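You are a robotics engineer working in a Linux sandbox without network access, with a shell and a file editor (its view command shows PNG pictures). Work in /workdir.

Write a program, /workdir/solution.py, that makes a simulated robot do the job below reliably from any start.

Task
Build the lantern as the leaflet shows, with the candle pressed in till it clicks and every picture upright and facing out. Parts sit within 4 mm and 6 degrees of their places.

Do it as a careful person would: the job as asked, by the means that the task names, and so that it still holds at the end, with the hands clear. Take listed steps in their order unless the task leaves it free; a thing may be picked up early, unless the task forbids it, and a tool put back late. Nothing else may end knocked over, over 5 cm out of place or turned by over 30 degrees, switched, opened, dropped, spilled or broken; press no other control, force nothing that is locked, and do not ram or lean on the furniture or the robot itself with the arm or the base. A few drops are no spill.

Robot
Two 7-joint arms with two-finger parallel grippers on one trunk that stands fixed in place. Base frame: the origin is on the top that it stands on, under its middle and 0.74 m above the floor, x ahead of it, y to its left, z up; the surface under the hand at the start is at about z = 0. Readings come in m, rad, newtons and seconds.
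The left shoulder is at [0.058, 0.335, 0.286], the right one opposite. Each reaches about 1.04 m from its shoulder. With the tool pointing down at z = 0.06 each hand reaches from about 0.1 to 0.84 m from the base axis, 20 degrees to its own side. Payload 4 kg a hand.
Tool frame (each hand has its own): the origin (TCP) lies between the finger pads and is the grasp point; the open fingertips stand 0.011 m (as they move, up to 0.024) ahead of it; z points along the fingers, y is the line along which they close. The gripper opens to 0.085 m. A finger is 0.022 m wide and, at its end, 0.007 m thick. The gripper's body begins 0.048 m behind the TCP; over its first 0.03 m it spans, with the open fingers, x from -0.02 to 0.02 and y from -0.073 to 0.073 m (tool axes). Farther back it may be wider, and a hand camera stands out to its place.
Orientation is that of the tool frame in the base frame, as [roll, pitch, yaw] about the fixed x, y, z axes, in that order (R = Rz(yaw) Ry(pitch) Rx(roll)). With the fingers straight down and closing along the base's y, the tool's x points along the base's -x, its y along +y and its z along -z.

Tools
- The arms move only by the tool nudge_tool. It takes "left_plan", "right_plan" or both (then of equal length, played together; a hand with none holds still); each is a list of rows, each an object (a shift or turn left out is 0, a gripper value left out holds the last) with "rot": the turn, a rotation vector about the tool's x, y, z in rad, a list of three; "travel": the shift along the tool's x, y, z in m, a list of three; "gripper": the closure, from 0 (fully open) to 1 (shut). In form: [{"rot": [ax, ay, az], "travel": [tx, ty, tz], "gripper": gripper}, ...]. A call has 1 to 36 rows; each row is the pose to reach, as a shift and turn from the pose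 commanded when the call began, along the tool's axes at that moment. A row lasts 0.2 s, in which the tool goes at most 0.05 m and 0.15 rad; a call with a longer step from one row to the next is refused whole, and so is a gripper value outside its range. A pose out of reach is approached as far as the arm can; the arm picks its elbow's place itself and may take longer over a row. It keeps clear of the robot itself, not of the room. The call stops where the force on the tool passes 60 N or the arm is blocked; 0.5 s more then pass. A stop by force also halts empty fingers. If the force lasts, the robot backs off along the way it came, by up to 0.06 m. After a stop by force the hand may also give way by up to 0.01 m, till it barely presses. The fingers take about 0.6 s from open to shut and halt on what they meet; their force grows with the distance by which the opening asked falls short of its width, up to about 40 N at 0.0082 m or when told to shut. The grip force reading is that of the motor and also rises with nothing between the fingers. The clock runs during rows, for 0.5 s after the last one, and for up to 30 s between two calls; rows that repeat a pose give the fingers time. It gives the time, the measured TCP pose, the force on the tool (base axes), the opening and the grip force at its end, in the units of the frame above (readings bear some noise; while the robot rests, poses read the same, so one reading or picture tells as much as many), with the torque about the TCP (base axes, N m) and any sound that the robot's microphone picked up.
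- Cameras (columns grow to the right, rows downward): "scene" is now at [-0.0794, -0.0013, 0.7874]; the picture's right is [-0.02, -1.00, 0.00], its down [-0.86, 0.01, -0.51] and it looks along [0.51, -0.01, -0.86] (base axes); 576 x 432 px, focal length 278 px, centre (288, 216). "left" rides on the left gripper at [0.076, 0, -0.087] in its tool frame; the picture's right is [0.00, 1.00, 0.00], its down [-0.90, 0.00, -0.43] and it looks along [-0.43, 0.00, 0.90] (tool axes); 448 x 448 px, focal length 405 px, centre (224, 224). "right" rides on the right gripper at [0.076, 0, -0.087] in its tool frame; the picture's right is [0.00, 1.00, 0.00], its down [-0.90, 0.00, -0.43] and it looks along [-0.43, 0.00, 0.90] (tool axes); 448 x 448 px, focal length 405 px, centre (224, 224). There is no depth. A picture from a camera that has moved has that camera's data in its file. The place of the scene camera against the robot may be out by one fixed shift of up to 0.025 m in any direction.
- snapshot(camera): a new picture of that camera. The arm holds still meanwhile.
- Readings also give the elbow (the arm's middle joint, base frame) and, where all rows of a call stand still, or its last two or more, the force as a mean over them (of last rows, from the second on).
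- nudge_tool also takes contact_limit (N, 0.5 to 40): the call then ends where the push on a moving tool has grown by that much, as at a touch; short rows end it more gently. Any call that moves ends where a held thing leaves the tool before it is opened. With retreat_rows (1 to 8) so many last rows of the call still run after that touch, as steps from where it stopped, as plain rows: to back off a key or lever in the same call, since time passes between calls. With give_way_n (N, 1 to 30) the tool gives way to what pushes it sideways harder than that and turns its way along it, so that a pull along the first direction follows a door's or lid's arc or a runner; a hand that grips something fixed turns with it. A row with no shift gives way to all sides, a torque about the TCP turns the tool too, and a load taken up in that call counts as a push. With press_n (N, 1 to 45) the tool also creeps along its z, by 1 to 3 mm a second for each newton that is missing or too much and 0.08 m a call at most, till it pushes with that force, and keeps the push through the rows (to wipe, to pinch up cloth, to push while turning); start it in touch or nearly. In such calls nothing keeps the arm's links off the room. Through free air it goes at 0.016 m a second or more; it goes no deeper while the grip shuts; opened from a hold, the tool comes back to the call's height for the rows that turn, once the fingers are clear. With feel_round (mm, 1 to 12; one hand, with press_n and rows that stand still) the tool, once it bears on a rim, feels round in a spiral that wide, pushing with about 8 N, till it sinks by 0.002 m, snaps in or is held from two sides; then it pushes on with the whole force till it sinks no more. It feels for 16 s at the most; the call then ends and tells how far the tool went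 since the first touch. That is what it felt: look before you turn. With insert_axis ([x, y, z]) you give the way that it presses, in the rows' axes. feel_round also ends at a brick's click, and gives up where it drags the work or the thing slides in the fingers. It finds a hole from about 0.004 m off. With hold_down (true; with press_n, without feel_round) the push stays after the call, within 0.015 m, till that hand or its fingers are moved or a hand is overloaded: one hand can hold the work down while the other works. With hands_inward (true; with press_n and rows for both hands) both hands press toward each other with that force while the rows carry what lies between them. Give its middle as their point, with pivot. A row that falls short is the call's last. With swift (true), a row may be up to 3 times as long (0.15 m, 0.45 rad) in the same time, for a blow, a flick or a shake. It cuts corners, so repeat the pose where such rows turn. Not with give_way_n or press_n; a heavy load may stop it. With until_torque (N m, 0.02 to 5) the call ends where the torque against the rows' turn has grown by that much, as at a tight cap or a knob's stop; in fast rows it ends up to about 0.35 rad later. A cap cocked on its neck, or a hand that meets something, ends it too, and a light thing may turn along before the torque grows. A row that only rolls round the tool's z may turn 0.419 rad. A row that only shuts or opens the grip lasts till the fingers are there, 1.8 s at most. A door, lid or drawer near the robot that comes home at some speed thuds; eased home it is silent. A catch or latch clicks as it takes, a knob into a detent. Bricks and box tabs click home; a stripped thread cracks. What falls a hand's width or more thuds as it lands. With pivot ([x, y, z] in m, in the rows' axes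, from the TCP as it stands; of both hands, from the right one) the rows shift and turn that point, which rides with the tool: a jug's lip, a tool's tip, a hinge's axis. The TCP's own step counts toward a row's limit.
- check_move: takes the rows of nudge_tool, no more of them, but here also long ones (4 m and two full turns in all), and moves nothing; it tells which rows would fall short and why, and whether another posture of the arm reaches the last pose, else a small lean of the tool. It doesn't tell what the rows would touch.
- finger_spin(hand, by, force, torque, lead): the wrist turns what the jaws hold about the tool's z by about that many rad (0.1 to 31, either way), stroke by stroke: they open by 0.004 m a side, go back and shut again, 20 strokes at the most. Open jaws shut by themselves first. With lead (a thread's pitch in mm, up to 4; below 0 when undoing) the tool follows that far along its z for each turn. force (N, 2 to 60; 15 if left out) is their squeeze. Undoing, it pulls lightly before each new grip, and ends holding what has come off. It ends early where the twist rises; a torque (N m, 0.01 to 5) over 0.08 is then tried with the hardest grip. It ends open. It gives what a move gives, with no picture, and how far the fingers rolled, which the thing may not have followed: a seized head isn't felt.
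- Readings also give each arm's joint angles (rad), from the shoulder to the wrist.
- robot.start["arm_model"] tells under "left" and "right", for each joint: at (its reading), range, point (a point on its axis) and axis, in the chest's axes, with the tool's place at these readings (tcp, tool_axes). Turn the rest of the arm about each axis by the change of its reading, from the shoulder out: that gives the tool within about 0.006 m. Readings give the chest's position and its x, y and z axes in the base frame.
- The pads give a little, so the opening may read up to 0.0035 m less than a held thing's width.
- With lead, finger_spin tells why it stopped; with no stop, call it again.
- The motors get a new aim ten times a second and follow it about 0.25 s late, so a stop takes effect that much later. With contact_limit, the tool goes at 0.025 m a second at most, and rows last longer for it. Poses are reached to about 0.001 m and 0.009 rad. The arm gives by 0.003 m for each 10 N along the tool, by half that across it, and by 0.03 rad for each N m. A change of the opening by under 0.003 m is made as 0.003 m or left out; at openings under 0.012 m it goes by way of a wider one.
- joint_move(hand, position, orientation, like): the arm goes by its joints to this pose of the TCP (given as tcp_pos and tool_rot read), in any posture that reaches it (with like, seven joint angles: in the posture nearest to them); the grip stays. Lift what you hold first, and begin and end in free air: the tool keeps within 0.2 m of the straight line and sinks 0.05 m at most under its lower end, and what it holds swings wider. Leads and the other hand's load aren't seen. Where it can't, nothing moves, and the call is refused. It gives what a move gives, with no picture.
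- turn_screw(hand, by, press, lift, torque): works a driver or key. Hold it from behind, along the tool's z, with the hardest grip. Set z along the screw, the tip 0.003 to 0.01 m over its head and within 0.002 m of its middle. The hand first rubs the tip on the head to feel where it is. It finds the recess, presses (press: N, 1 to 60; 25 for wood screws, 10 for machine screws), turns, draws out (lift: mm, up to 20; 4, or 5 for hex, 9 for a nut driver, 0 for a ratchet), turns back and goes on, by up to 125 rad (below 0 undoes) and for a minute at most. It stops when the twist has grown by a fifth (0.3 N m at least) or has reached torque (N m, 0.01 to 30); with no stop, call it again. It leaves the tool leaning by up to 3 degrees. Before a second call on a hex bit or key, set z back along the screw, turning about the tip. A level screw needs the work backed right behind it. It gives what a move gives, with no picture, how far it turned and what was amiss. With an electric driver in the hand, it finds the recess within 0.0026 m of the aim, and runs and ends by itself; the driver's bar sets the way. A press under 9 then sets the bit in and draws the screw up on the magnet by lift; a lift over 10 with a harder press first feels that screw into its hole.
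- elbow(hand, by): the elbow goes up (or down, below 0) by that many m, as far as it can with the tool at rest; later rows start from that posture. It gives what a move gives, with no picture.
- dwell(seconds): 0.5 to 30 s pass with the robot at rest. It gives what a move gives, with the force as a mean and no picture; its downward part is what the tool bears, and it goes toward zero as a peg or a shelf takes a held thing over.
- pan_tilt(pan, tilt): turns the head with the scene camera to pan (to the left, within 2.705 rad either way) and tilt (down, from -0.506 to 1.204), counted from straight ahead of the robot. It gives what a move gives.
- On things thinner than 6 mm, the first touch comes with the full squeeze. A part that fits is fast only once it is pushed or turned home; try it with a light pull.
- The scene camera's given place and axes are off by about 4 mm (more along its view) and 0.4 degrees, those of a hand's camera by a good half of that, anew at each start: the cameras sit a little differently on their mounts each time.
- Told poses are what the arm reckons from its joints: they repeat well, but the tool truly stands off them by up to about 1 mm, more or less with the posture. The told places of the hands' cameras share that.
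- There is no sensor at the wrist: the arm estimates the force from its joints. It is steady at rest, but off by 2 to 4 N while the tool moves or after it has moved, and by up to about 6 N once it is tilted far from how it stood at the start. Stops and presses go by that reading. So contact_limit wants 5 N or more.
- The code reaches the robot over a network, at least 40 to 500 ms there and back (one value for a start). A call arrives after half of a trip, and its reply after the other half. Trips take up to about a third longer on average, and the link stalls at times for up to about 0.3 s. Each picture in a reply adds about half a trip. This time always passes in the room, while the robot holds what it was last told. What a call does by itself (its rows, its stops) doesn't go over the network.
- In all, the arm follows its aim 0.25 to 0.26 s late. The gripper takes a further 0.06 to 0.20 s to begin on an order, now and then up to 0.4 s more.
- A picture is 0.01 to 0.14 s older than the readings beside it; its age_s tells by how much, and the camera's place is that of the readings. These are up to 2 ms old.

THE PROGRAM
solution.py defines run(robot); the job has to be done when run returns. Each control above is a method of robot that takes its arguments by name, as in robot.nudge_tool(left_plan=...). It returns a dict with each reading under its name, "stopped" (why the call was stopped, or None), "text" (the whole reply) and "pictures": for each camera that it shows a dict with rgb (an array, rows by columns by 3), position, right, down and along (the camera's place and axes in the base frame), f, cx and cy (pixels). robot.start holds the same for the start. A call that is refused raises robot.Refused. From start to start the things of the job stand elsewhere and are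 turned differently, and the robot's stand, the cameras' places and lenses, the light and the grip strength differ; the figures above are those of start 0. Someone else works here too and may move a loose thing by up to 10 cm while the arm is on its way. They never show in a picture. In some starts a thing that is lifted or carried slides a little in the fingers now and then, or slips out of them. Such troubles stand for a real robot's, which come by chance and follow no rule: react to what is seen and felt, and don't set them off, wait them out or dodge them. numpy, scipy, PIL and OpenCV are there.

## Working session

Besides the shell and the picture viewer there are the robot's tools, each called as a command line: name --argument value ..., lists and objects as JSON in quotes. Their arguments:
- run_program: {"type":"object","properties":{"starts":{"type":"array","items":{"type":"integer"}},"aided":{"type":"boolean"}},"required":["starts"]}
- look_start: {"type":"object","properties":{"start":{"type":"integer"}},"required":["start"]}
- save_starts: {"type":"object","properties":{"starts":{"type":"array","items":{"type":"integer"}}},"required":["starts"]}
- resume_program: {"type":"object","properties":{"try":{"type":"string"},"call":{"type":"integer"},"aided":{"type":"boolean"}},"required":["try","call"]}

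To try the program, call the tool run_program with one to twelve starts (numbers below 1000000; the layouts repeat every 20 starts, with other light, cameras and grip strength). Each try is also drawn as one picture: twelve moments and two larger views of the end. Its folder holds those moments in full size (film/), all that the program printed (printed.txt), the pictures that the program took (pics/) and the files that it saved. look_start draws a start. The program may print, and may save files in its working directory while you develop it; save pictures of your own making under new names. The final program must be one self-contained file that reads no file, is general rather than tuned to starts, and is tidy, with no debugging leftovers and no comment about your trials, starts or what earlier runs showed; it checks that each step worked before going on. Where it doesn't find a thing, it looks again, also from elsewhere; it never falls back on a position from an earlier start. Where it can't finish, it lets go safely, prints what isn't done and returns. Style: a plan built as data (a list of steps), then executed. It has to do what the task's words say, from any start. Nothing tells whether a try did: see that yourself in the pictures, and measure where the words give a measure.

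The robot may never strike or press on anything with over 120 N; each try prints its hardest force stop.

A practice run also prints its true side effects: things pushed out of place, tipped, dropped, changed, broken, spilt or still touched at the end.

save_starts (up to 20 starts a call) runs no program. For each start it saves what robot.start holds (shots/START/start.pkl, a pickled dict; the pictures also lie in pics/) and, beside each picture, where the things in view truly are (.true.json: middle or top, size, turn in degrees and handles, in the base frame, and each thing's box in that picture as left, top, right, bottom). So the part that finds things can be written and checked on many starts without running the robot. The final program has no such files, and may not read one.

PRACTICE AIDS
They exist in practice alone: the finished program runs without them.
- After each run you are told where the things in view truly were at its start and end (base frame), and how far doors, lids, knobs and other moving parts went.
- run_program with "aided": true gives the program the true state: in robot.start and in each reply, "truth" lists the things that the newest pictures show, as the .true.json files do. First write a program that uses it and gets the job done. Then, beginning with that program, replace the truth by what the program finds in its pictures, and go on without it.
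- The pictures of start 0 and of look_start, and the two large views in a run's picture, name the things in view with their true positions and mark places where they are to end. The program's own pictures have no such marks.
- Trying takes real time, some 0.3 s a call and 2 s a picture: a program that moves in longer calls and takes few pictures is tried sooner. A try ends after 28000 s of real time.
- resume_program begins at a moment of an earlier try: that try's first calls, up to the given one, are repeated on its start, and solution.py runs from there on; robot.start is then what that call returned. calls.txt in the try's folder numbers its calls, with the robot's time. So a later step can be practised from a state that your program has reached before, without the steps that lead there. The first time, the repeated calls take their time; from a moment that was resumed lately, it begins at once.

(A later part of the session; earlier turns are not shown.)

```bash
cd /workdir && sed -n 420,802p src/e_job.py
```

```text
                alike = [norm(apply(T, WRIST) - apply(tool, WRIST)) < (0.08 if a is arm else 0.04)
                         and T[:3, 0] @ tool[:3, 0] > 0 for a, T in part.tries]
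                cost = (grip.cost + 4 * lean(tool) + 0.1 * abs(arm.swing(tool)[1])
                        - 5 * arm.side * (tool[1, 3] + 0.05) + 3 * sum(alike))
                for tight in (False, True):
                    options.append((cost + 2 * tight + PASSING_COST, arm, grip, tight, False))
                    if part.oriented and lean(grip.pose) < 1.0:
                        options.append((cost + 2 * tight + 4 * lean(grip.pose), arm, grip, tight, True))
        takes = lru_cache(maxsize=None)(lambda arm, grip, tight: self.can_take(arm, part, grip, tight))
        passes = lru_cache(maxsize=None)(lambda arm, grip: self.meeting(arm, part, step, grip.pose, grip.width))
        for _, arm, grip, tight, direct in sorted(options, key=first):
            if takes(arm, grip, tight):
                seat = self.seating(arm, part, step, grip) if direct else None
                if seat is not None if direct else passes(arm, grip):
                    return Choice(arm, grip, seat)
        return None

    # ------------------------------------------------------------ handling a part

    def reach_in(self, arm, part, tool, opening):
        """Bring the open fingers round a part, a little aside if there is more room. Tells whether they got there."""
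        obstacles = self.obstacles(arm, part)
        poses = [tool @ shift(y=aside) for aside in (0, 2.5 * MM, -2.5 * MM)]
        for pose in sorted(poses, key=lambda T: -min(fingers(T, opening).gap(obstacles), 2.5 * MM)):
            arm.glide(pose @ shift(z=-0.03))
            arm.feel(0.03 * pose[:3, 2], 10)
            if norm((arm.tool - pose)[:3, 3]) < 0.004:
                return True
        return False

    def take(self, part, arm, grip):
        """Look at a part from close by, and close the fingers on it."""
        giver = self.other(arm)
        self.make_way(arm)
        above = part.pose @ grip.pose @ shift(z=-APPROACH)
        arm.jump(above @ shift(z=-APPROACH))
        arm.set_opening(grip.opening)
        arm.glide(above @ shift(z=-APPROACH))
        arm.glide(above)
        view, spread = arm.look(), [0.0015, 0.0015, 0.0005, 0.005, 0.005, 0.02]
        guesses = [shift(*aside * above[:3, 1]) @ part.pose for aside in (0, 0.003, -0.003)]
        share, pose = max((best_fit(part.shape, guesses, [view], self.scenery(arm, part), spread, reaches)
                           for reaches in ((6, 4, 3, 2), (14, 9, 5, 3, 2))), key=first)
        if share < GOOD_FIT:
            part.lost = not giver.held
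            raise Mishap(f"the {part.kind.name} is not where it was")
        part.pose = pose
        tool = part.pose @ grip.pose
        if self.reach_in(arm, part, tool, grip.opening):
            arm.set_opening(grip.squeeze)
        if not grip.holds(arm.opening):
            arm.set_opening(grip.opening)
            arm.glide(arm.aim @ shift(z=-APPROACH))
            part.lost, part.misses = not giver.held, part.misses + 1
            raise Mishap(f"the fingers missed the {part.kind.name}")
        off = inv(arm.tool) @ tool
        arm.grasp = shift(off[0, 3], 0, off[2, 3]) @ turn(y=rotvec(off)[1]) @ inv(grip.pose)
        arm.held, arm.grip, part.misses = part, grip, 0
        arm.pickup = arm.aim if part.pose[2, 2] > 0.99 and not giver.held else None

    def measure_grasp(self, arm, view):
        """Measure how the held part sits in the fingers, where it may have slid or turned.

        The hand's camera sees a panel only edge-on, so room is left for a panel to have slid instead.
        """
        part, tool = arm.held, arm.tool
        if part.kind.name == "panel":
            return
        others, results = self.scenery(arm, part), []
        for slide in np.array([0, 3, 6, 9, 12, 16, 20, 24, -3, -6, -10]) * MM:
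            guess = Thing(part.shape, shift(z=-slide) @ tool @ arm.grasp)
            move, share = fit([guess], [view], others, tool, [0.0005, 0.0003, 0.002, 0.005, 0.005, 0.01], (5, 3, 2))
            results.append((share - abs(slide), move @ guess.pose))
        if max(results, key=first)[0] < 0.6:
            guesses = [shift(z=-slide) @ tool @ turn(*angles) @ arm.grasp
                       for slide in (0, 0.02) for angles in itertools.product((0, 0.22, -0.22), repeat=3)]
            share, pose = best_fit(part.shape, guesses, [view], others, [0.003] * 3 + [0.1] * 3, (20, 14, 9, 5, 3, 2))
            results += [(share - 0.15, pose)] * (share > 0.6)
        share, pose = max(results, key=first)
        if share > 0.3:
            part.pose, arm.grasp = pose, inv(tool) @ pose

    def low_way(self, arm, pose):
        """The ends of the lowest straight way on which the held part gets safely over a pose, or None."""
        part, goal = arm.held, pose @ inv(arm.grasp)
        obstacles = self.obstacles(arm, part) + [self.board]
        for height in np.arange(goal[2, 3], 0.32, 0.01):
            start, end = raised(arm.aim, height), raised(goal, height)
            way = [start, *arm.route(start, end, 0.02)]
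            if all(gap([Thing(part.shape, T @ arm.grasp), *hand(T, arm.opening)], obstacles) > HOVER - 0.002
                   for T in way) and arm.reaches(*way):
                return start, end
        return None

    def carry(self, arm, pose):
        """Lift the held part, see how it sits in the fingers, and bring it over a pose."""
        way = self.low_way(arm, pose)
        if way:
            arm.glide(way[0])
        self.measure_grasp(arm, arm.look())
        way = self.low_way(arm, pose)
        if not way:
            return arm.jump(pose @ inv(arm.grasp))
        if norm((way[0] - arm.aim)[:3, 3]) > 0.003:
            arm.glide(way[0])
        return arm.glide(way[1])

    def pass_over(self, part, step, giver):
        """Hold the part out, and let the other hand look at it and take it by its top."""
        taker = self.other(giver)
        for _ in range(3):
            taker.park()
            meeting = self.meeting(giver, part, step, inv(giver.grasp), giver.grip.width)
            if not meeting:
                break
            pose, choice = meeting
            giver.jump(pose @ inv(giver.grasp))
            giver.glide(pose @ inv(giver.grasp))
            self.inspect_offer(giver, pose @ choice.grip.pose)
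            if (part.oriented and norm(rotvec(inv(pose) @ part.pose)) < 0.3
                    and self.can_take(taker, part, choice.grip, True)
                    and leaves_room(inv(giver.grasp), giver.opening, choice.grip, 0.5 * MM)):
                self.take(part, taker, choice.grip)
                giver.held = None
                giver.set_opening(giver.opening + 0.012)
                giver.glide(giver.aim @ shift(z=-0.12))
                giver.park()
                return choice
        raise Mishap(f"the hands could not pass the {part.kind.name} over")

    def inspect_offer(self, giver, like):
        """Measure how a held part sits in the fingers, with the other hand's camera pointing like that."""
        part, taker = giver.held, self.other(giver)
        views = taker.look_from(taker.vantages(part.middle, 0.25, 4, self.obstacles(taker) + giver.hand, like))
        share, seen = polish(part.kind, part.pose, views, giver.hand)
        if share < 0.55:
            for pose in recognise(part.kind, views, giver.hand, grid(part.middle, 0.04, 0.04), False, 1, share):
                share, seen = polish(part.kind, pose, views, giver.hand)
        if share < GOOD_FIT:
            raise Mishap(f"the {part.kind.name} could not be made out in the {giver.name} hand")
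        if part.kind.name == "panel" and not (part.oriented and norm(rotvec(inv(seen) @ part.pose)) < 0.5):
            upright = read_picture(seen, views + self.look_at_faces(Thing(PANEL, seen)), giver.hand)
            part.oriented = upright is not None
            seen = upright if part.oriented else seen
        part.pose, giver.grasp = seen, inv(giver.tool) @ seen

    def is_handy(self, part):
        """Whether a hand that points about straight down could take a part, with room to spare."""
        return any(self.can_take(arm, part, grip, False)
                   for grip in part.kind.grips if lean(part.pose @ grip.pose) < 0.3 for arm in self.arms)

    def ways_out(self, part):
        """Untried shifts that get a part into the open; first the free ones after which it can be taken."""
        def moved(way):
            return replace(part, pose=shift(*way) @ part.pose)

        def gaps(way):
            return np.array([moved(point).gap(others) for point in (*along(0 * way, way, 0.005), way)])

        def merit(way):
            room, off_board = gaps(way), self.board.distance(moved(way).middle[None] * [1, 1, 0])
            askew = abs(wrap(np.arctan2(way[1], way[0]) - axis, PI / 2))
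            return min(room[-1], 0.03) + 5 * min(room.min(), 0) - off_board - 0.1 * norm(way) - 0.06 * askew

        others = self.obstacles(self.arms_near(part.middle)[0], part)
        axis = np.arctan2(part.pose[1, 2], part.pose[0, 2])
        failed = [way / norm(way) for place, way in part.pushes if norm(place - part.middle) < 0.008]
        courses = [turn(z=axis + angle)[:3, 0] for angle in TWELFTHS]
        ways = sorted((length * course for course in courses for length in (0.02, 0.04, 0.065)
                       if all(course @ old < 0.9 for old in failed)), key=merit, reverse=True)
        touching = min(part.gap(others), 0) - 0.5 * MM
        yield from (way for way in ways if gaps(way).min() > touching and self.is_handy(moved(way)))
        yield from sorted(ways, key=lambda way: 0.6 * norm(moved(way).middle - self.board.middle) - merit(way))

    def can_push(self, arm, part, tool, way):
        """Whether an arm can come down to a pose with its fingers shut, shift it that way and rise again."""
        ends = [tool, shift(*way) @ tool]
        ends += [above for T in ends for above in (shift(z=0.04) @ T, raised(T, TRAVEL))]
        between = [shift(*point) @ tool for point in along(0 * way, way, 0.005)]
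        return (self.is_clear(arm, part, tool, 0, 2 * MM) and arm.reaches(*ends)
                and all(self.is_clear(arm, part, T, 0, 2 * MM) for T in ends + between))

    def dislodge(self, part):
        """Push a part that the hands cannot get at into the open."""
        for way in self.ways_out(part):
            for tool in pushing_poses(part, way):
                for arm in self.arms_near(part.middle):
                    if self.can_push(arm, part, tool, way):
                        part.pushes += ((part.middle, way),)
                        self.make_way(arm)
                        return arm.push(tool, way)

    def fetch(self, part, step):
        """Get a part into a hand, in a grip from which it can be set in."""
        if not part.oriented and abs(part.pose[2, 0]) < 0.9:
            self.note(part, part.pose, self.look_at_faces(part))
        choice = self.choose(part, step) if part.misses < 2 else None
        if not choice:
            part.lost, part.misses = True, 0
            self.dislodge(part)
            raise Mishap(f"no hand could get at the {part.kind.name}")
        part.tries += ((choice.arm, part.pose @ choice.grip.pose),)
        self.take(part, choice.arm, choice.grip)
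        choice.arm.draw_out()
        return self.pass_over(part, step, choice.arm) if choice.seat is None else choice

    def take_aim(self, arm):
        """Measure the held part and the base in one picture."""
        view = arm.look()
        self.measure_grasp(arm, view)
        return self.follow_base([view], arm.held)

    def set_in(self, part, arm, seat):
        """Carry the held part to its seat and push it in."""
        kind, self.link.clicked = part.kind, False

        def hovering():
            return self.base.pose @ shift(z=kind.lead + HOVER) @ seat

        def height():
            return (part.pose - self.base.pose @ seat)[2, 3]

        self.carry(arm, hovering())
        if not self.take_aim(arm):
            arm.park()
            self.find_lantern(self.other(arm))
            self.carry(arm, hovering())
            self.take_aim(arm)
        for offset in TRIAL_OFFSETS:
            arm.glide(hovering() @ inv(arm.grasp), step=0.02)
            self.take_aim(arm)
            arm.glide(shift(*np.multiply(offset, MM), -0.004) @ hovering() @ inv(arm.grasp))
            arm.feel([0, 0, -height() - kind.depth], kind.push)
            if height() > max(0.0, -kind.depth) + 0.002:
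                self.measure_grasp(arm, arm.look())
            if height() < 0.45 * kind.lead or (kind.name == "candle" and self.link.clicked):
                return
            arm.slide([0, 0, kind.lead + HOVER - height()], step=0.01)
        raise Mishap(f"the {kind.name} would not go in")

    def height_over_seat(self, part, seat, views):
        """How high the pictures show a part over its seat, or None if they don't show it there."""
        self.follow_base(views, part)
        frame, results = self.base.pose @ seat, []
        play = 0.002 if part.kind.name == "roof" else 0.0004
        for height in np.arange(0, min(part.kind.lead + 0.002, 0.04), 0.003):
            guess = Thing(part.shape, shift(z=height) @ frame)
            move, share = fit([guess], views, self.things(part), guess.pose, [play, play, 0.002, 0.01, 0.01, 0.02])
            results.append((share - min(15 * height, 0.1), move @ guess.pose))
        share, pose = max(results, key=first)
        off = inv(frame) @ pose
        return off[2, 3] if share > GOOD_FIT and norm(off[:2, 3]) < 0.003 and norm(rotvec(off)) < 0.05 else None

    def is_framed(self, part, seat, views):
        """Whether a panel shows its picture upright to the outside, between posts that stand straight."""
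        pose = self.base.pose @ seat
        seen = read_picture(pose, views, self.things(part), 0.42)
        others = self.things(part) + [Thing(PANEL, pose)]
        for post in [t for t in self.built if t.shape is POST and norm((t.pose - pose)[:2, 3]) < 0.05]:
            move, share = fit([post], views, [t for t in others if t is not post], post.pose,
                              [0.0005] * 3 + [0.03] * 3, (10, 7, 5, 3, 2))
            if share < 0.5 or norm(rotvec(move)[:2]) > 0.045:
                return False
        return seen is not None and np.allclose(seen, pose)

    def press(self, part, seat):
        """Press a part home with the fingertips."""
        opening = 0.016 if part.kind.name == "candle" else 0.0
        crown = self.base.pose @ seat @ shift(z=part.kind.crown + fingertip(opening))
        for arm, angle in itertools.product(self.arms, QUARTERS):
            tool = crown @ turn(z=angle) @ DOWN
            if arm.reaches(tool, raised(tool, TRAVEL)) and self.is_clear(arm, part, tool, opening, 2 * MM):
                self.other(arm).park()
                arm.jump(tool)
                arm.set_opening(opening)
                arm.glide(shift(z=0.05) @ tool)
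                arm.feel([0, 0, -0.065], part.kind.push + 8)
                return arm.rise()

    def sits(self, part, seat, views):
        """Whether the pictures show a part home in its seat; the candle must have clicked."""
        height = self.height_over_seat(part, seat, views)
        return (height is not None and height < 0.002
                and (part.kind.name != "candle" or self.link.clicked)
                and (part.kind.name != "panel" or self.is_framed(part, seat, views)))

    def secure(self, part, seat):
        """Look at a seat from all round and, if the part stands high in it, press it home. Tells whether it sits."""
        middle = apply(self.base.pose @ seat, part.shape.middle)
        views = self.look_round(middle, 0.3, 4)
        if self.sits(part, seat, views):
            return True
        height = self.height_over_seat(part, seat, views)
        if height is None or (height < 0.002 and part.kind.name != "candle"):
            return False
        self.press(part, seat)
        return self.sits(part, seat, self.look_round(middle, 0.3, 4))

    def put_down(self, arm):
        """Return the held part to where it stood, or else lay it on a free part of the board."""
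        part, others = arm.held, self.obstacles(arm, arm.held)
        tool = turn(z=heading(arm.aim)) @ DOWN
        height = BOARD_TOP - apply(tool @ arm.grasp, part.shape.skin)[:, 2].min()
        places = [shift(x, y, height) @ tool for x, y, _ in self.spots(self.board.middle, 0.4)[::37]]
        places.sort(key=lambda T: -Thing(part.shape, T @ arm.grasp).gap(others))
        for place in [arm.pickup] * (arm.pickup is not None) + places:
            if arm.reaches(place, raised(place, TRAVEL)):
                arm.jump(place)
                arm.glide(shift(z=0.1) @ place)
                arm.feel([0, 0, -0.1], 8)
                part.lost = True
                return arm.let_go()

    def clear_hands(self):
        """Put down whatever is held, and lift both hands."""
        for arm in sorted(self.arms, key=lambda a: a.held is not None):
            try:
                if arm.held:
                    self.other(arm).park()
                    self.put_down(arm)
                arm.rise()
            except Mishap as mishap:
                print(f"While clearing the hands, {mishap}.")

    # ------------------------------------------------------------ the steps

    def place(self, part, step):
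        """One go at a step. Tells whether the part sits."""
        if any(arm.held for arm in self.arms):
            raise Mishap("a hand is not free")
        if part.lost and part.tries and norm((part.pose - self.base.pose @ step.seat)[:2, 3]) < 0.02:
            if self.secure(part, step.seat):
                return True
        if part.lost:
            self.find_again(part)
        choice = self.fetch(part, step)
        arm = choice.arm
        self.set_in(part, arm, choice.seat)
        arm.let_go()
        aside = shift(*0.07 * (self.base.pose @ step.seat)[:3, 0] * (part.kind.name == "panel")) @ arm.aim
        if arm.reaches(aside):
            arm.glide(aside)
        part.lost = True
        return self.sits(part, choice.seat, [arm.look()]) or self.secure(part, choice.seat)

    def perform(self, step):
        part = min((p for p in self.loose if p.kind.name == step.kind),
                   key=lambda p: (p.lost, norm(p.middle - self.base.middle)))
        if self.persist(step.name, lambda: self.place(part, step)):
            self.loose.remove(part)
            self.built.append(Thing(part.shape, self.base.pose @ step.seat, part.colour))

    def persist(self, name, action):
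        """Repeat an action till it works, clearing up after each mishap."""
        for _ in range(ATTEMPTS):
            try:
                if action():
                    return True
                print(f"{name}: it does not sit as it should.")
            except Mishap as mishap:
                print(f"{name}: {mishap}.")
            self.clear_hands()
        raise Stuck(f"{name} failed {ATTEMPTS} times")


def run(robot):
    builder, undone = Builder(robot), list(PLAN)
    try:
        builder.persist("survey", builder.survey)
        while undone:
            builder.perform(undone[0])
            undone.pop(0)
    except Stuck as reason:
        print(f"Stopped: {reason}. Not done: {', '.join(step.name for step in undone)}.")
        builder.clear_hands()
    else:
        print("The lantern is built.")
    for arm in builder.arms:
        try:
            if not arm.held:
                arm.park()
        except Mishap as mishap:
            print(f"While parking, {mishap}.")
```

```bash
cd /workdir && cat src/a_geom.py src/b_models.py
```

```text
"""Builds the picture lantern from its kit, in the order of the leaflet.

Parts are found by their colour and measured by laying their shapes on the edges in the hand
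cameras' pictures. Each step of PLAN takes one part, sets it in and checks that it sits.
"""
import itertools
from dataclasses import dataclass, replace
from functools import lru_cache
from operator import itemgetter

import cv2
import numpy as np
from scipy.spatial import ConvexHull
from scipy.spatial.transform import Rotation

PI = np.pi
MM = 0.001
QUARTERS = (0.0, PI / 2, PI, -PI / 2)


class Mishap(Exception):
    """A step went wrong in a way that a fresh look may mend."""


class Stuck(Exception):
    """The job cannot go on."""


# ---------------------------------------------------------------- poses (4 x 4 matrices)

def shift(x=0.0, y=0.0, z=0.0):
    T = np.eye(4)
    T[:3, 3] = x, y, z
    return T


def turn(x=0.0, y=0.0, z=0.0):
    T = np.eye(4)
    T[:3, :3] = cv2.Rodrigues(np.array([x, y, z], float))[0]
    return T


def twist(v):
    return shift(*v[:3]) @ turn(*v[3:])


def apply(T, points):
    return points @ T[:3, :3].T + T[:3, 3]


def rotvec(T):
    return Rotation.from_matrix(T[:3, :3]).as_rotvec()


def placed(T, position):
    """The orientation of T at another position."""
    return shift(*(position - T[:3, 3])) @ T


def raised(T, height):
    """T, lifted to that height if it is lower."""
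    return shift(z=max(0.0, height - T[2, 3])) @ T


def norm(v):
    return np.linalg.norm(v, axis=-1)


def wrap(angle, period=2 * PI):
    return (angle + period / 2) % period - period / 2


def lean(tool):
    """The angle by which a tool points away from straight down."""
    return np.arccos(np.clip(-tool[2, 2], -1, 1))


def heading(tool):
    """The turn of a tool about the vertical."""
    return np.arctan2(-tool[1, 0] - tool[0, 1], tool[1, 1] - tool[0, 0])


inv = np.linalg.inv
first = itemgetter(0)
DOWN = turn(y=PI)


# ---------------------------------------------------------------- shapes (given in mm)

def slab(x0, x1, y0, y1, z):
    return [(x0, y0, z), (x1, y0, z), (x1, y1, z), (x0, y1, z)]


def square(half, z, x=0.0, y=0.0):
    return slab(x - half, x + half, y - half, y + half, z)


def circle(radius, z):
    return [(radius * np.cos(a), radius * np.sin(a), z) for a in np.arange(24) * PI / 12]


def box(x0, x1, y0, y1, z0, z1):
    return slab(x0, x1, y0, y1, z0) + slab(x0, x1, y0, y1, z1)


def lathe(*profile):
    return [point for radius, z in profile for point in circle(radius, z)]


def fourfold(points):
    return [apply(turn(z=a), np.array(points, float)) for a in QUARTERS]


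def along(a, b, spacing):
    """Evenly spaced points between a and b."""
    count = max(1, int(norm(b - a) / spacing))
    return a + np.outer(np.arange(count) + 0.5, b - a) / count


class Shape:
    """A union of convex solids. Pictures show the edges of the sharp ones, and the lines."""

    def __init__(self, sharp=(), plain=(), lines=(), spacing=2.0):
        self.corners = [np.array(solid, float) * MM for solid in (*sharp, *plain)]
        self.planes, edges, skin = [], [], []
        for number, corners in enumerate(self.corners):
            hull = ConvexHull(corners)
            self.planes.append(np.unique(hull.equations.round(7), axis=0))
            for i, neighbours in enumerate(hull.neighbors):
                for j in neighbours[neighbours > i]:
                    n1, n2 = hull.equations[i, :3], hull.equations[j, :3]
                    a, b = corners[np.intersect1d(hull.simplices[i], hull.simplices[j])]
                    if n1 @ n2 < 0.9999:
                        skin += [a, b, *along(a, b, max(5 * MM, norm(b - a) / 20))]
                        if number < len(sharp):
                            edges.append((a, b, n1, n2 if n1 @ n2 > 0.8 else -n1))
        for line in lines:
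            ring = np.array(line, float) * MM
            edges += [(a, b, (0, 0, 1), (0, 0, -1)) for a, b in zip(ring, np.roll(ring, 1, 0))]
        rows = []
        for a, b, n1, n2 in edges:
            points = along(a, b, spacing * MM)
            rows += [(point, (b - a) / len(points), n1, n2) for point in points]
        self.points, self.runs, self.left, self.right = np.array(rows).reshape(-1, 4, 3).transpose(1, 0, 2)
        self.skin = np.unique(skin, axis=0)
        self.middle = (self.skin.min(0) + self.skin.max(0)) / 2
        self.radius = norm(self.skin - self.middle).max()

    def hides(self, eye, points):
        """Which sight lines from the eye to the points pass through the shape."""
        hidden = np.zeros(len(points), bool)
        for planes in self.planes:
            out = planes[:, :3] @ eye + planes[:, 3] + 0.02 * MM
            rate = (points - eye) @ planes[:, :3].T
            cross = -out / np.where(np.abs(rate) < 1e-12, 1e-12, rate)
            enter = np.where(rate <= -1e-12, cross, 0.0).max(1)
            leave = np.where(rate <= -1e-12, 1.0, cross).min(1)
            hidden |= enter < np.minimum(leave, 1.0)
        return hidden

    def distance(self, points):
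        """A lower bound of each point's distance from the shape, below 0 inside it."""
        return np.min([(points @ planes[:, :3].T + planes[:, 3]).max(1) for planes in self.planes], axis=0)


@dataclass(eq=False)
class Thing:
    """A shape at a pose in the base frame."""
    shape: Shape
    pose: np.ndarray
    colour: str = ""

    @property
    def middle(self):
        return apply(self.pose, self.shape.middle)

    @property
    def skin(self):
        return apply(self.pose, self.shape.skin)

    def distance(self, points):
        """About the least distance to any of the points."""
        return self.shape.distance(apply(inv(self.pose), points)).min()

    def gap(self, others):
        """About the least distance to any of the others."""
        least = 0.1
        for other in others:
            if norm(self.middle - other.middle) - self.shape.radius - other.shape.radius < least:
                least = min(least, other.distance(self.skin), self.distance(other.skin))
        return least


# ---------------------------------------------------------------- the kit and the gripper

BOARD_TOP = 0.008
HOLE = 42
GROUND = Thing(Shape(plain=[box(-1000, 1000, -1000, 1000, -100, 0)]), np.eye(4))
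BOARD = Shape(plain=[box(-150, 150, -380, 380, 0, 8)], lines=[slab(-150, 150, -380, 380, 8)], spacing=8)
TRUNK = Thing(Shape(plain=[lathe((95, 0), (95, 850))]
                    + [np.add(lathe((65, 0), (65, 360)), (58, y, 0)) for y in (-335, 335)]), np.eye(4))
PARKED_ARM = Shape(plain=[lathe((85, -600), (85, 30)), box(0, 115, -40, 40, -140, -60)])
# Kept free round the board: the leaflet's place behind it, and the wall with its shelf to its left.
LEAFLET_ZONE = Shape(plain=[slab(160, 450, -400, 400, 0) + slab(295, 450, -400, 400, 280)])
WALL_ZONE = Shape(plain=[box(-500, 700, 615, 900, 0, 1000), box(-130, 700, 535, 900, 400, 550)])
BASE = Shape(plain=[square(57.4, 0) + square(57.4, 24) + square(56, 26), lathe((14.9, 26), (14.9, 34))],
             lines=[square(57.6, 25), circle(15, 34), *fourfold(square(5.5, 26, HOLE, HOLE))])
POST = Shape([*fourfold(slab(1.8, 8, 1.8, 8, 18) + slab(1.8, 8, 1.8, 8, 103.5) + slab(3.2, 7.3, 3.2, 7.3, 107.4)),
              square(5, 0) + square(5.4, 18), square(4, 18) + square(4, 107.4)])
PANEL = Shape([box(-1.5, 1.5, -37.5, 37.5, 0, 88)], spacing=1.5)
CANDLE = Shape([lathe((19, 8), (19, 27.8), (17.8, 29)), lathe((10.5, 0), (10.5, 8)),
                lathe((3.2, 29), (6, 35), (4, 44.5), (1, 52))])
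ROOF = Shape([square(61, 11) + square(9.5, 41)], spacing=3,
             plain=[*fourfold(box(53, 56, -56, 56, 0, 11)), lathe((9, 41), (9, 58)),
                    lathe((10.8, 58), (10.3, 61), (3, 67))])


def draw_motif():
    """The ink of a panel's picture (two trees, a house, the moon), by z and y + 40 in mm."""
    ink = np.zeros((88, 80), np.float32)
    for outline in ([(-19, 63), (-28, 20), (-10, 20)], [(-6, 52), (-11, 22), (-1, 22)],
                    [(15, 42), (4, 31), (6, 16), (25, 16), (27, 31)], [(19, 75), (22, 68), (17, 61), (20, 68)]):
        cv2.fillPoly(ink, [np.int32(outline) + [40, 0]], 1.0)
    return cv2.GaussianBlur(ink, (0, 0), 1.5)


MOTIF = draw_motif()


def fingertip(opening):
    """How far the fingertips stand ahead of the TCP."""
    return 0.057 * np.sqrt(1 - ((opening / 2 - 0.005) / 0.057) ** 2) - 0.033


@lru_cache(maxsize=None)
def finger_shape(opening):
    """The fingers in the tool frame at an opening in mm."""
    w, tip = opening / 2, fingertip(opening * MM) / MM
    pad = box(-11, 11, w, w + 7.5, tip - 38, tip)
    link = slab(-14, 14, w + 6, w + 11, tip - 18) + slab(-14, 14, w + 1, w + 19, tip - 44)
    knuckle = slab(-20, 20, w + 1, w + 19, tip - 44) + slab(-20, 20, 5, 70, -80)
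    return Shape(plain=[np.array(solid) * [1, side, 1] for solid in (pad, link, knuckle) for side in (1, -1)])


def fingers(tool, opening):
    return Thing(finger_shape(round(opening / MM)), tool)


PALM = Shape(plain=[box(-20, 20, -45, 45, -80, -48), lathe((51, -300), (51, -80)), box(40, 98, -26, 26, -127, -76)])


def hand(tool, opening):
    """The fingers, and the gripper's body with the wrist and the camera."""
    return [fingers(tool, opening), Thing(PALM, tool)]


def gap(things, others):
    return min(thing.gap(others) for thing in things)


@dataclass(eq=False)
class Grip:
    """A way to hold a part: the tool's pose on it, and the fingers' opening on it and on the way."""
    pose: np.ndarray
    width: float
    opening: float
    cost: float

    @property
    def squeeze(self):
        """The opening to ask for: shut, but gently across a panel, which only the very fingertips hold."""
        return self.width - 0.004 if self.width > 0.07 else 0.0

    def holds(self, opening):
        return (self.width + self.squeeze) / 2 < opening < self.width + 0.004


def grips(pivots, reach, width, opening, headings, tilts, cost=0.0):
    """Grips that tilt about a pivot in the part, which lies that far ahead of the TCP; lengths in mm."""
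    return [Grip(turn(z=h) @ shift(*np.multiply(pivot, MM)) @ DOWN @ turn(y=t) @ shift(z=-reach * MM),
                 width * MM, opening * MM, cost)
            for pivot in pivots for h in headings for t in sorted({*tilts, *(-t for t in tilts)})]


def both_ways(some):
    """The grips, and the same ones with the hand turned half round."""
    return [replace(grip, pose=grip.pose @ turn(z=angle)) for grip in some for angle in (0.0, PI)]


def mirrored(*places):
    """Pivots at these distances to either side and heights."""
    return sorted({(side * x, 0, z) for x, z in places for side in (1, -1)})


SLIGHT = (0.0, 0.12, 0.25, 0.4)
ALL_ROUND = SLIGHT + tuple(np.arange(2, 10.5) * PI / 10)
ENDS, FACES, TWELFTHS = (0.0, PI), (PI / 2, -PI / 2), tuple(np.arange(12) * PI / 6)


def roof_grips():
    """By the knob; by the skirt, for a roof that lies on its back."""
    knob, tilts = [(0, 0, 59)], SLIGHT + (0.6, 0.8)
    return (grips(knob, 6, 21.6, 50, QUARTERS, tilts) + grips(knob, 6, 21.6, 36, TWELFTHS, tilts, cost=1)
            + both_ways(grips([(0, 54.5, 9.5)], 24, 3, 14, QUARTERS, (PI,), cost=0.25))
            + both_ways(grips([(0, 54.5, 5.5)], 24, 3, 14, QUARTERS, (PI - 0.4,), cost=2.25)))


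def post_grips():
    """By the top; anywhere along it, for a post that has fallen."""
    found = grips([(0, 0, 90)], 4, 16, 34, QUARTERS, SLIGHT)
    for z, reach in itertools.product((90, 75, 50, 40, 28), (16, 23)):
        cost = 0.5 + abs(z - 50) / 100 + reach / 100
        found += grips([(0, 0, z)], reach, 16, 27, QUARTERS, ALL_ROUND + (0.8,), cost)
    return found


def panel_grips():
    """By the faces, from the top or anywhere round the rim; across the edges, for a panel that lies flat."""
    found = grips([(0, 0, 58)], 4, 3, 25, FACES, SLIGHT) + grips([(0, 0, 74)], 4, 3, 25, FACES, SLIGHT, cost=0.8)
    rim = mirrored((0, 74), (14, 74), (26, 76), (26, 60), (26, 44), (26, 28), (26, 12), (0, 14))
    for reach in (6, 20):
        found += grips(rim, reach, 3, 15, FACES, ALL_ROUND, cost=1 + reach / 9)
    for z in (44, 32, 56, 20, 68, 12):
        for reach, tilt in ((6, 0), (10.7, 0), (13.4, 0.25), (16.3, 0.5)):
            cost = 1.8 + abs(z - 44) / 40 + reach / 10
            found += grips([(0, 0, z)], reach, 75, 84, ENDS, (PI / 2 - tilt, PI / 2 + tilt), cost)
    return found


def candle_grips():
    """Across the cup, from above; from any side, for a candle that has fallen."""
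    return (grips([(0, 0, 19)], 10, 38, 66, QUARTERS, SLIGHT)
            + grips([(0, 0, 18)], 12, 38, 50, TWELFTHS, ALL_ROUND, cost=0.5))


@dataclass(eq=False)
class Kind:
    """A kind of part. Its frame stands at its foot, z up; a panel's picture faces its x."""
    name: str
    shape: Shape
    colour: str
    count: int
    turns: tuple            # turns about z that leave it as good as before
    grips: list = ()
    lead: float = 0.0       # length of the guided way into its seat
    depth: float = 0.0      # how far past its seat the hand aims; below 0 it slides the rest by itself
    push: float = 0.0       # force that sets it in
    crown: float = 0.0      # height of the face that the fingertips may press on
    holder: Shape = None    # what it stands in on the kit board


KINDS = {kind.name: kind for kind in (
    Kind("base", BASE, "brown", 1, QUARTERS),
    Kind("roof", ROOF, "brown", 1, QUARTERS, roof_grips(), lead=0.008, depth=0.007, push=10, crown=0.067),
    Kind("post", POST, "brown", 4, QUARTERS, post_grips(), lead=0.018, depth=0.007, push=12, crown=0.1075,
         holder=Shape(plain=[square(9.5, 0) + square(9.5, 17.9)])),
    Kind("panel", PANEL, "white", 4, (0.0,), panel_grips(), lead=0.090, depth=-0.020, push=12, crown=0.088,
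         holder=Shape(plain=[box(-4.5, 4.5, -41, 41, 0, 12)])),
    Kind("candle", CANDLE, "white", 1, tuple(np.arange(8) * PI / 4), candle_grips(),
         lead=0.008, depth=0.012, push=25, crown=0.029, holder=Shape(plain=[lathe((15, 0), (15, 7))])),
)}
```

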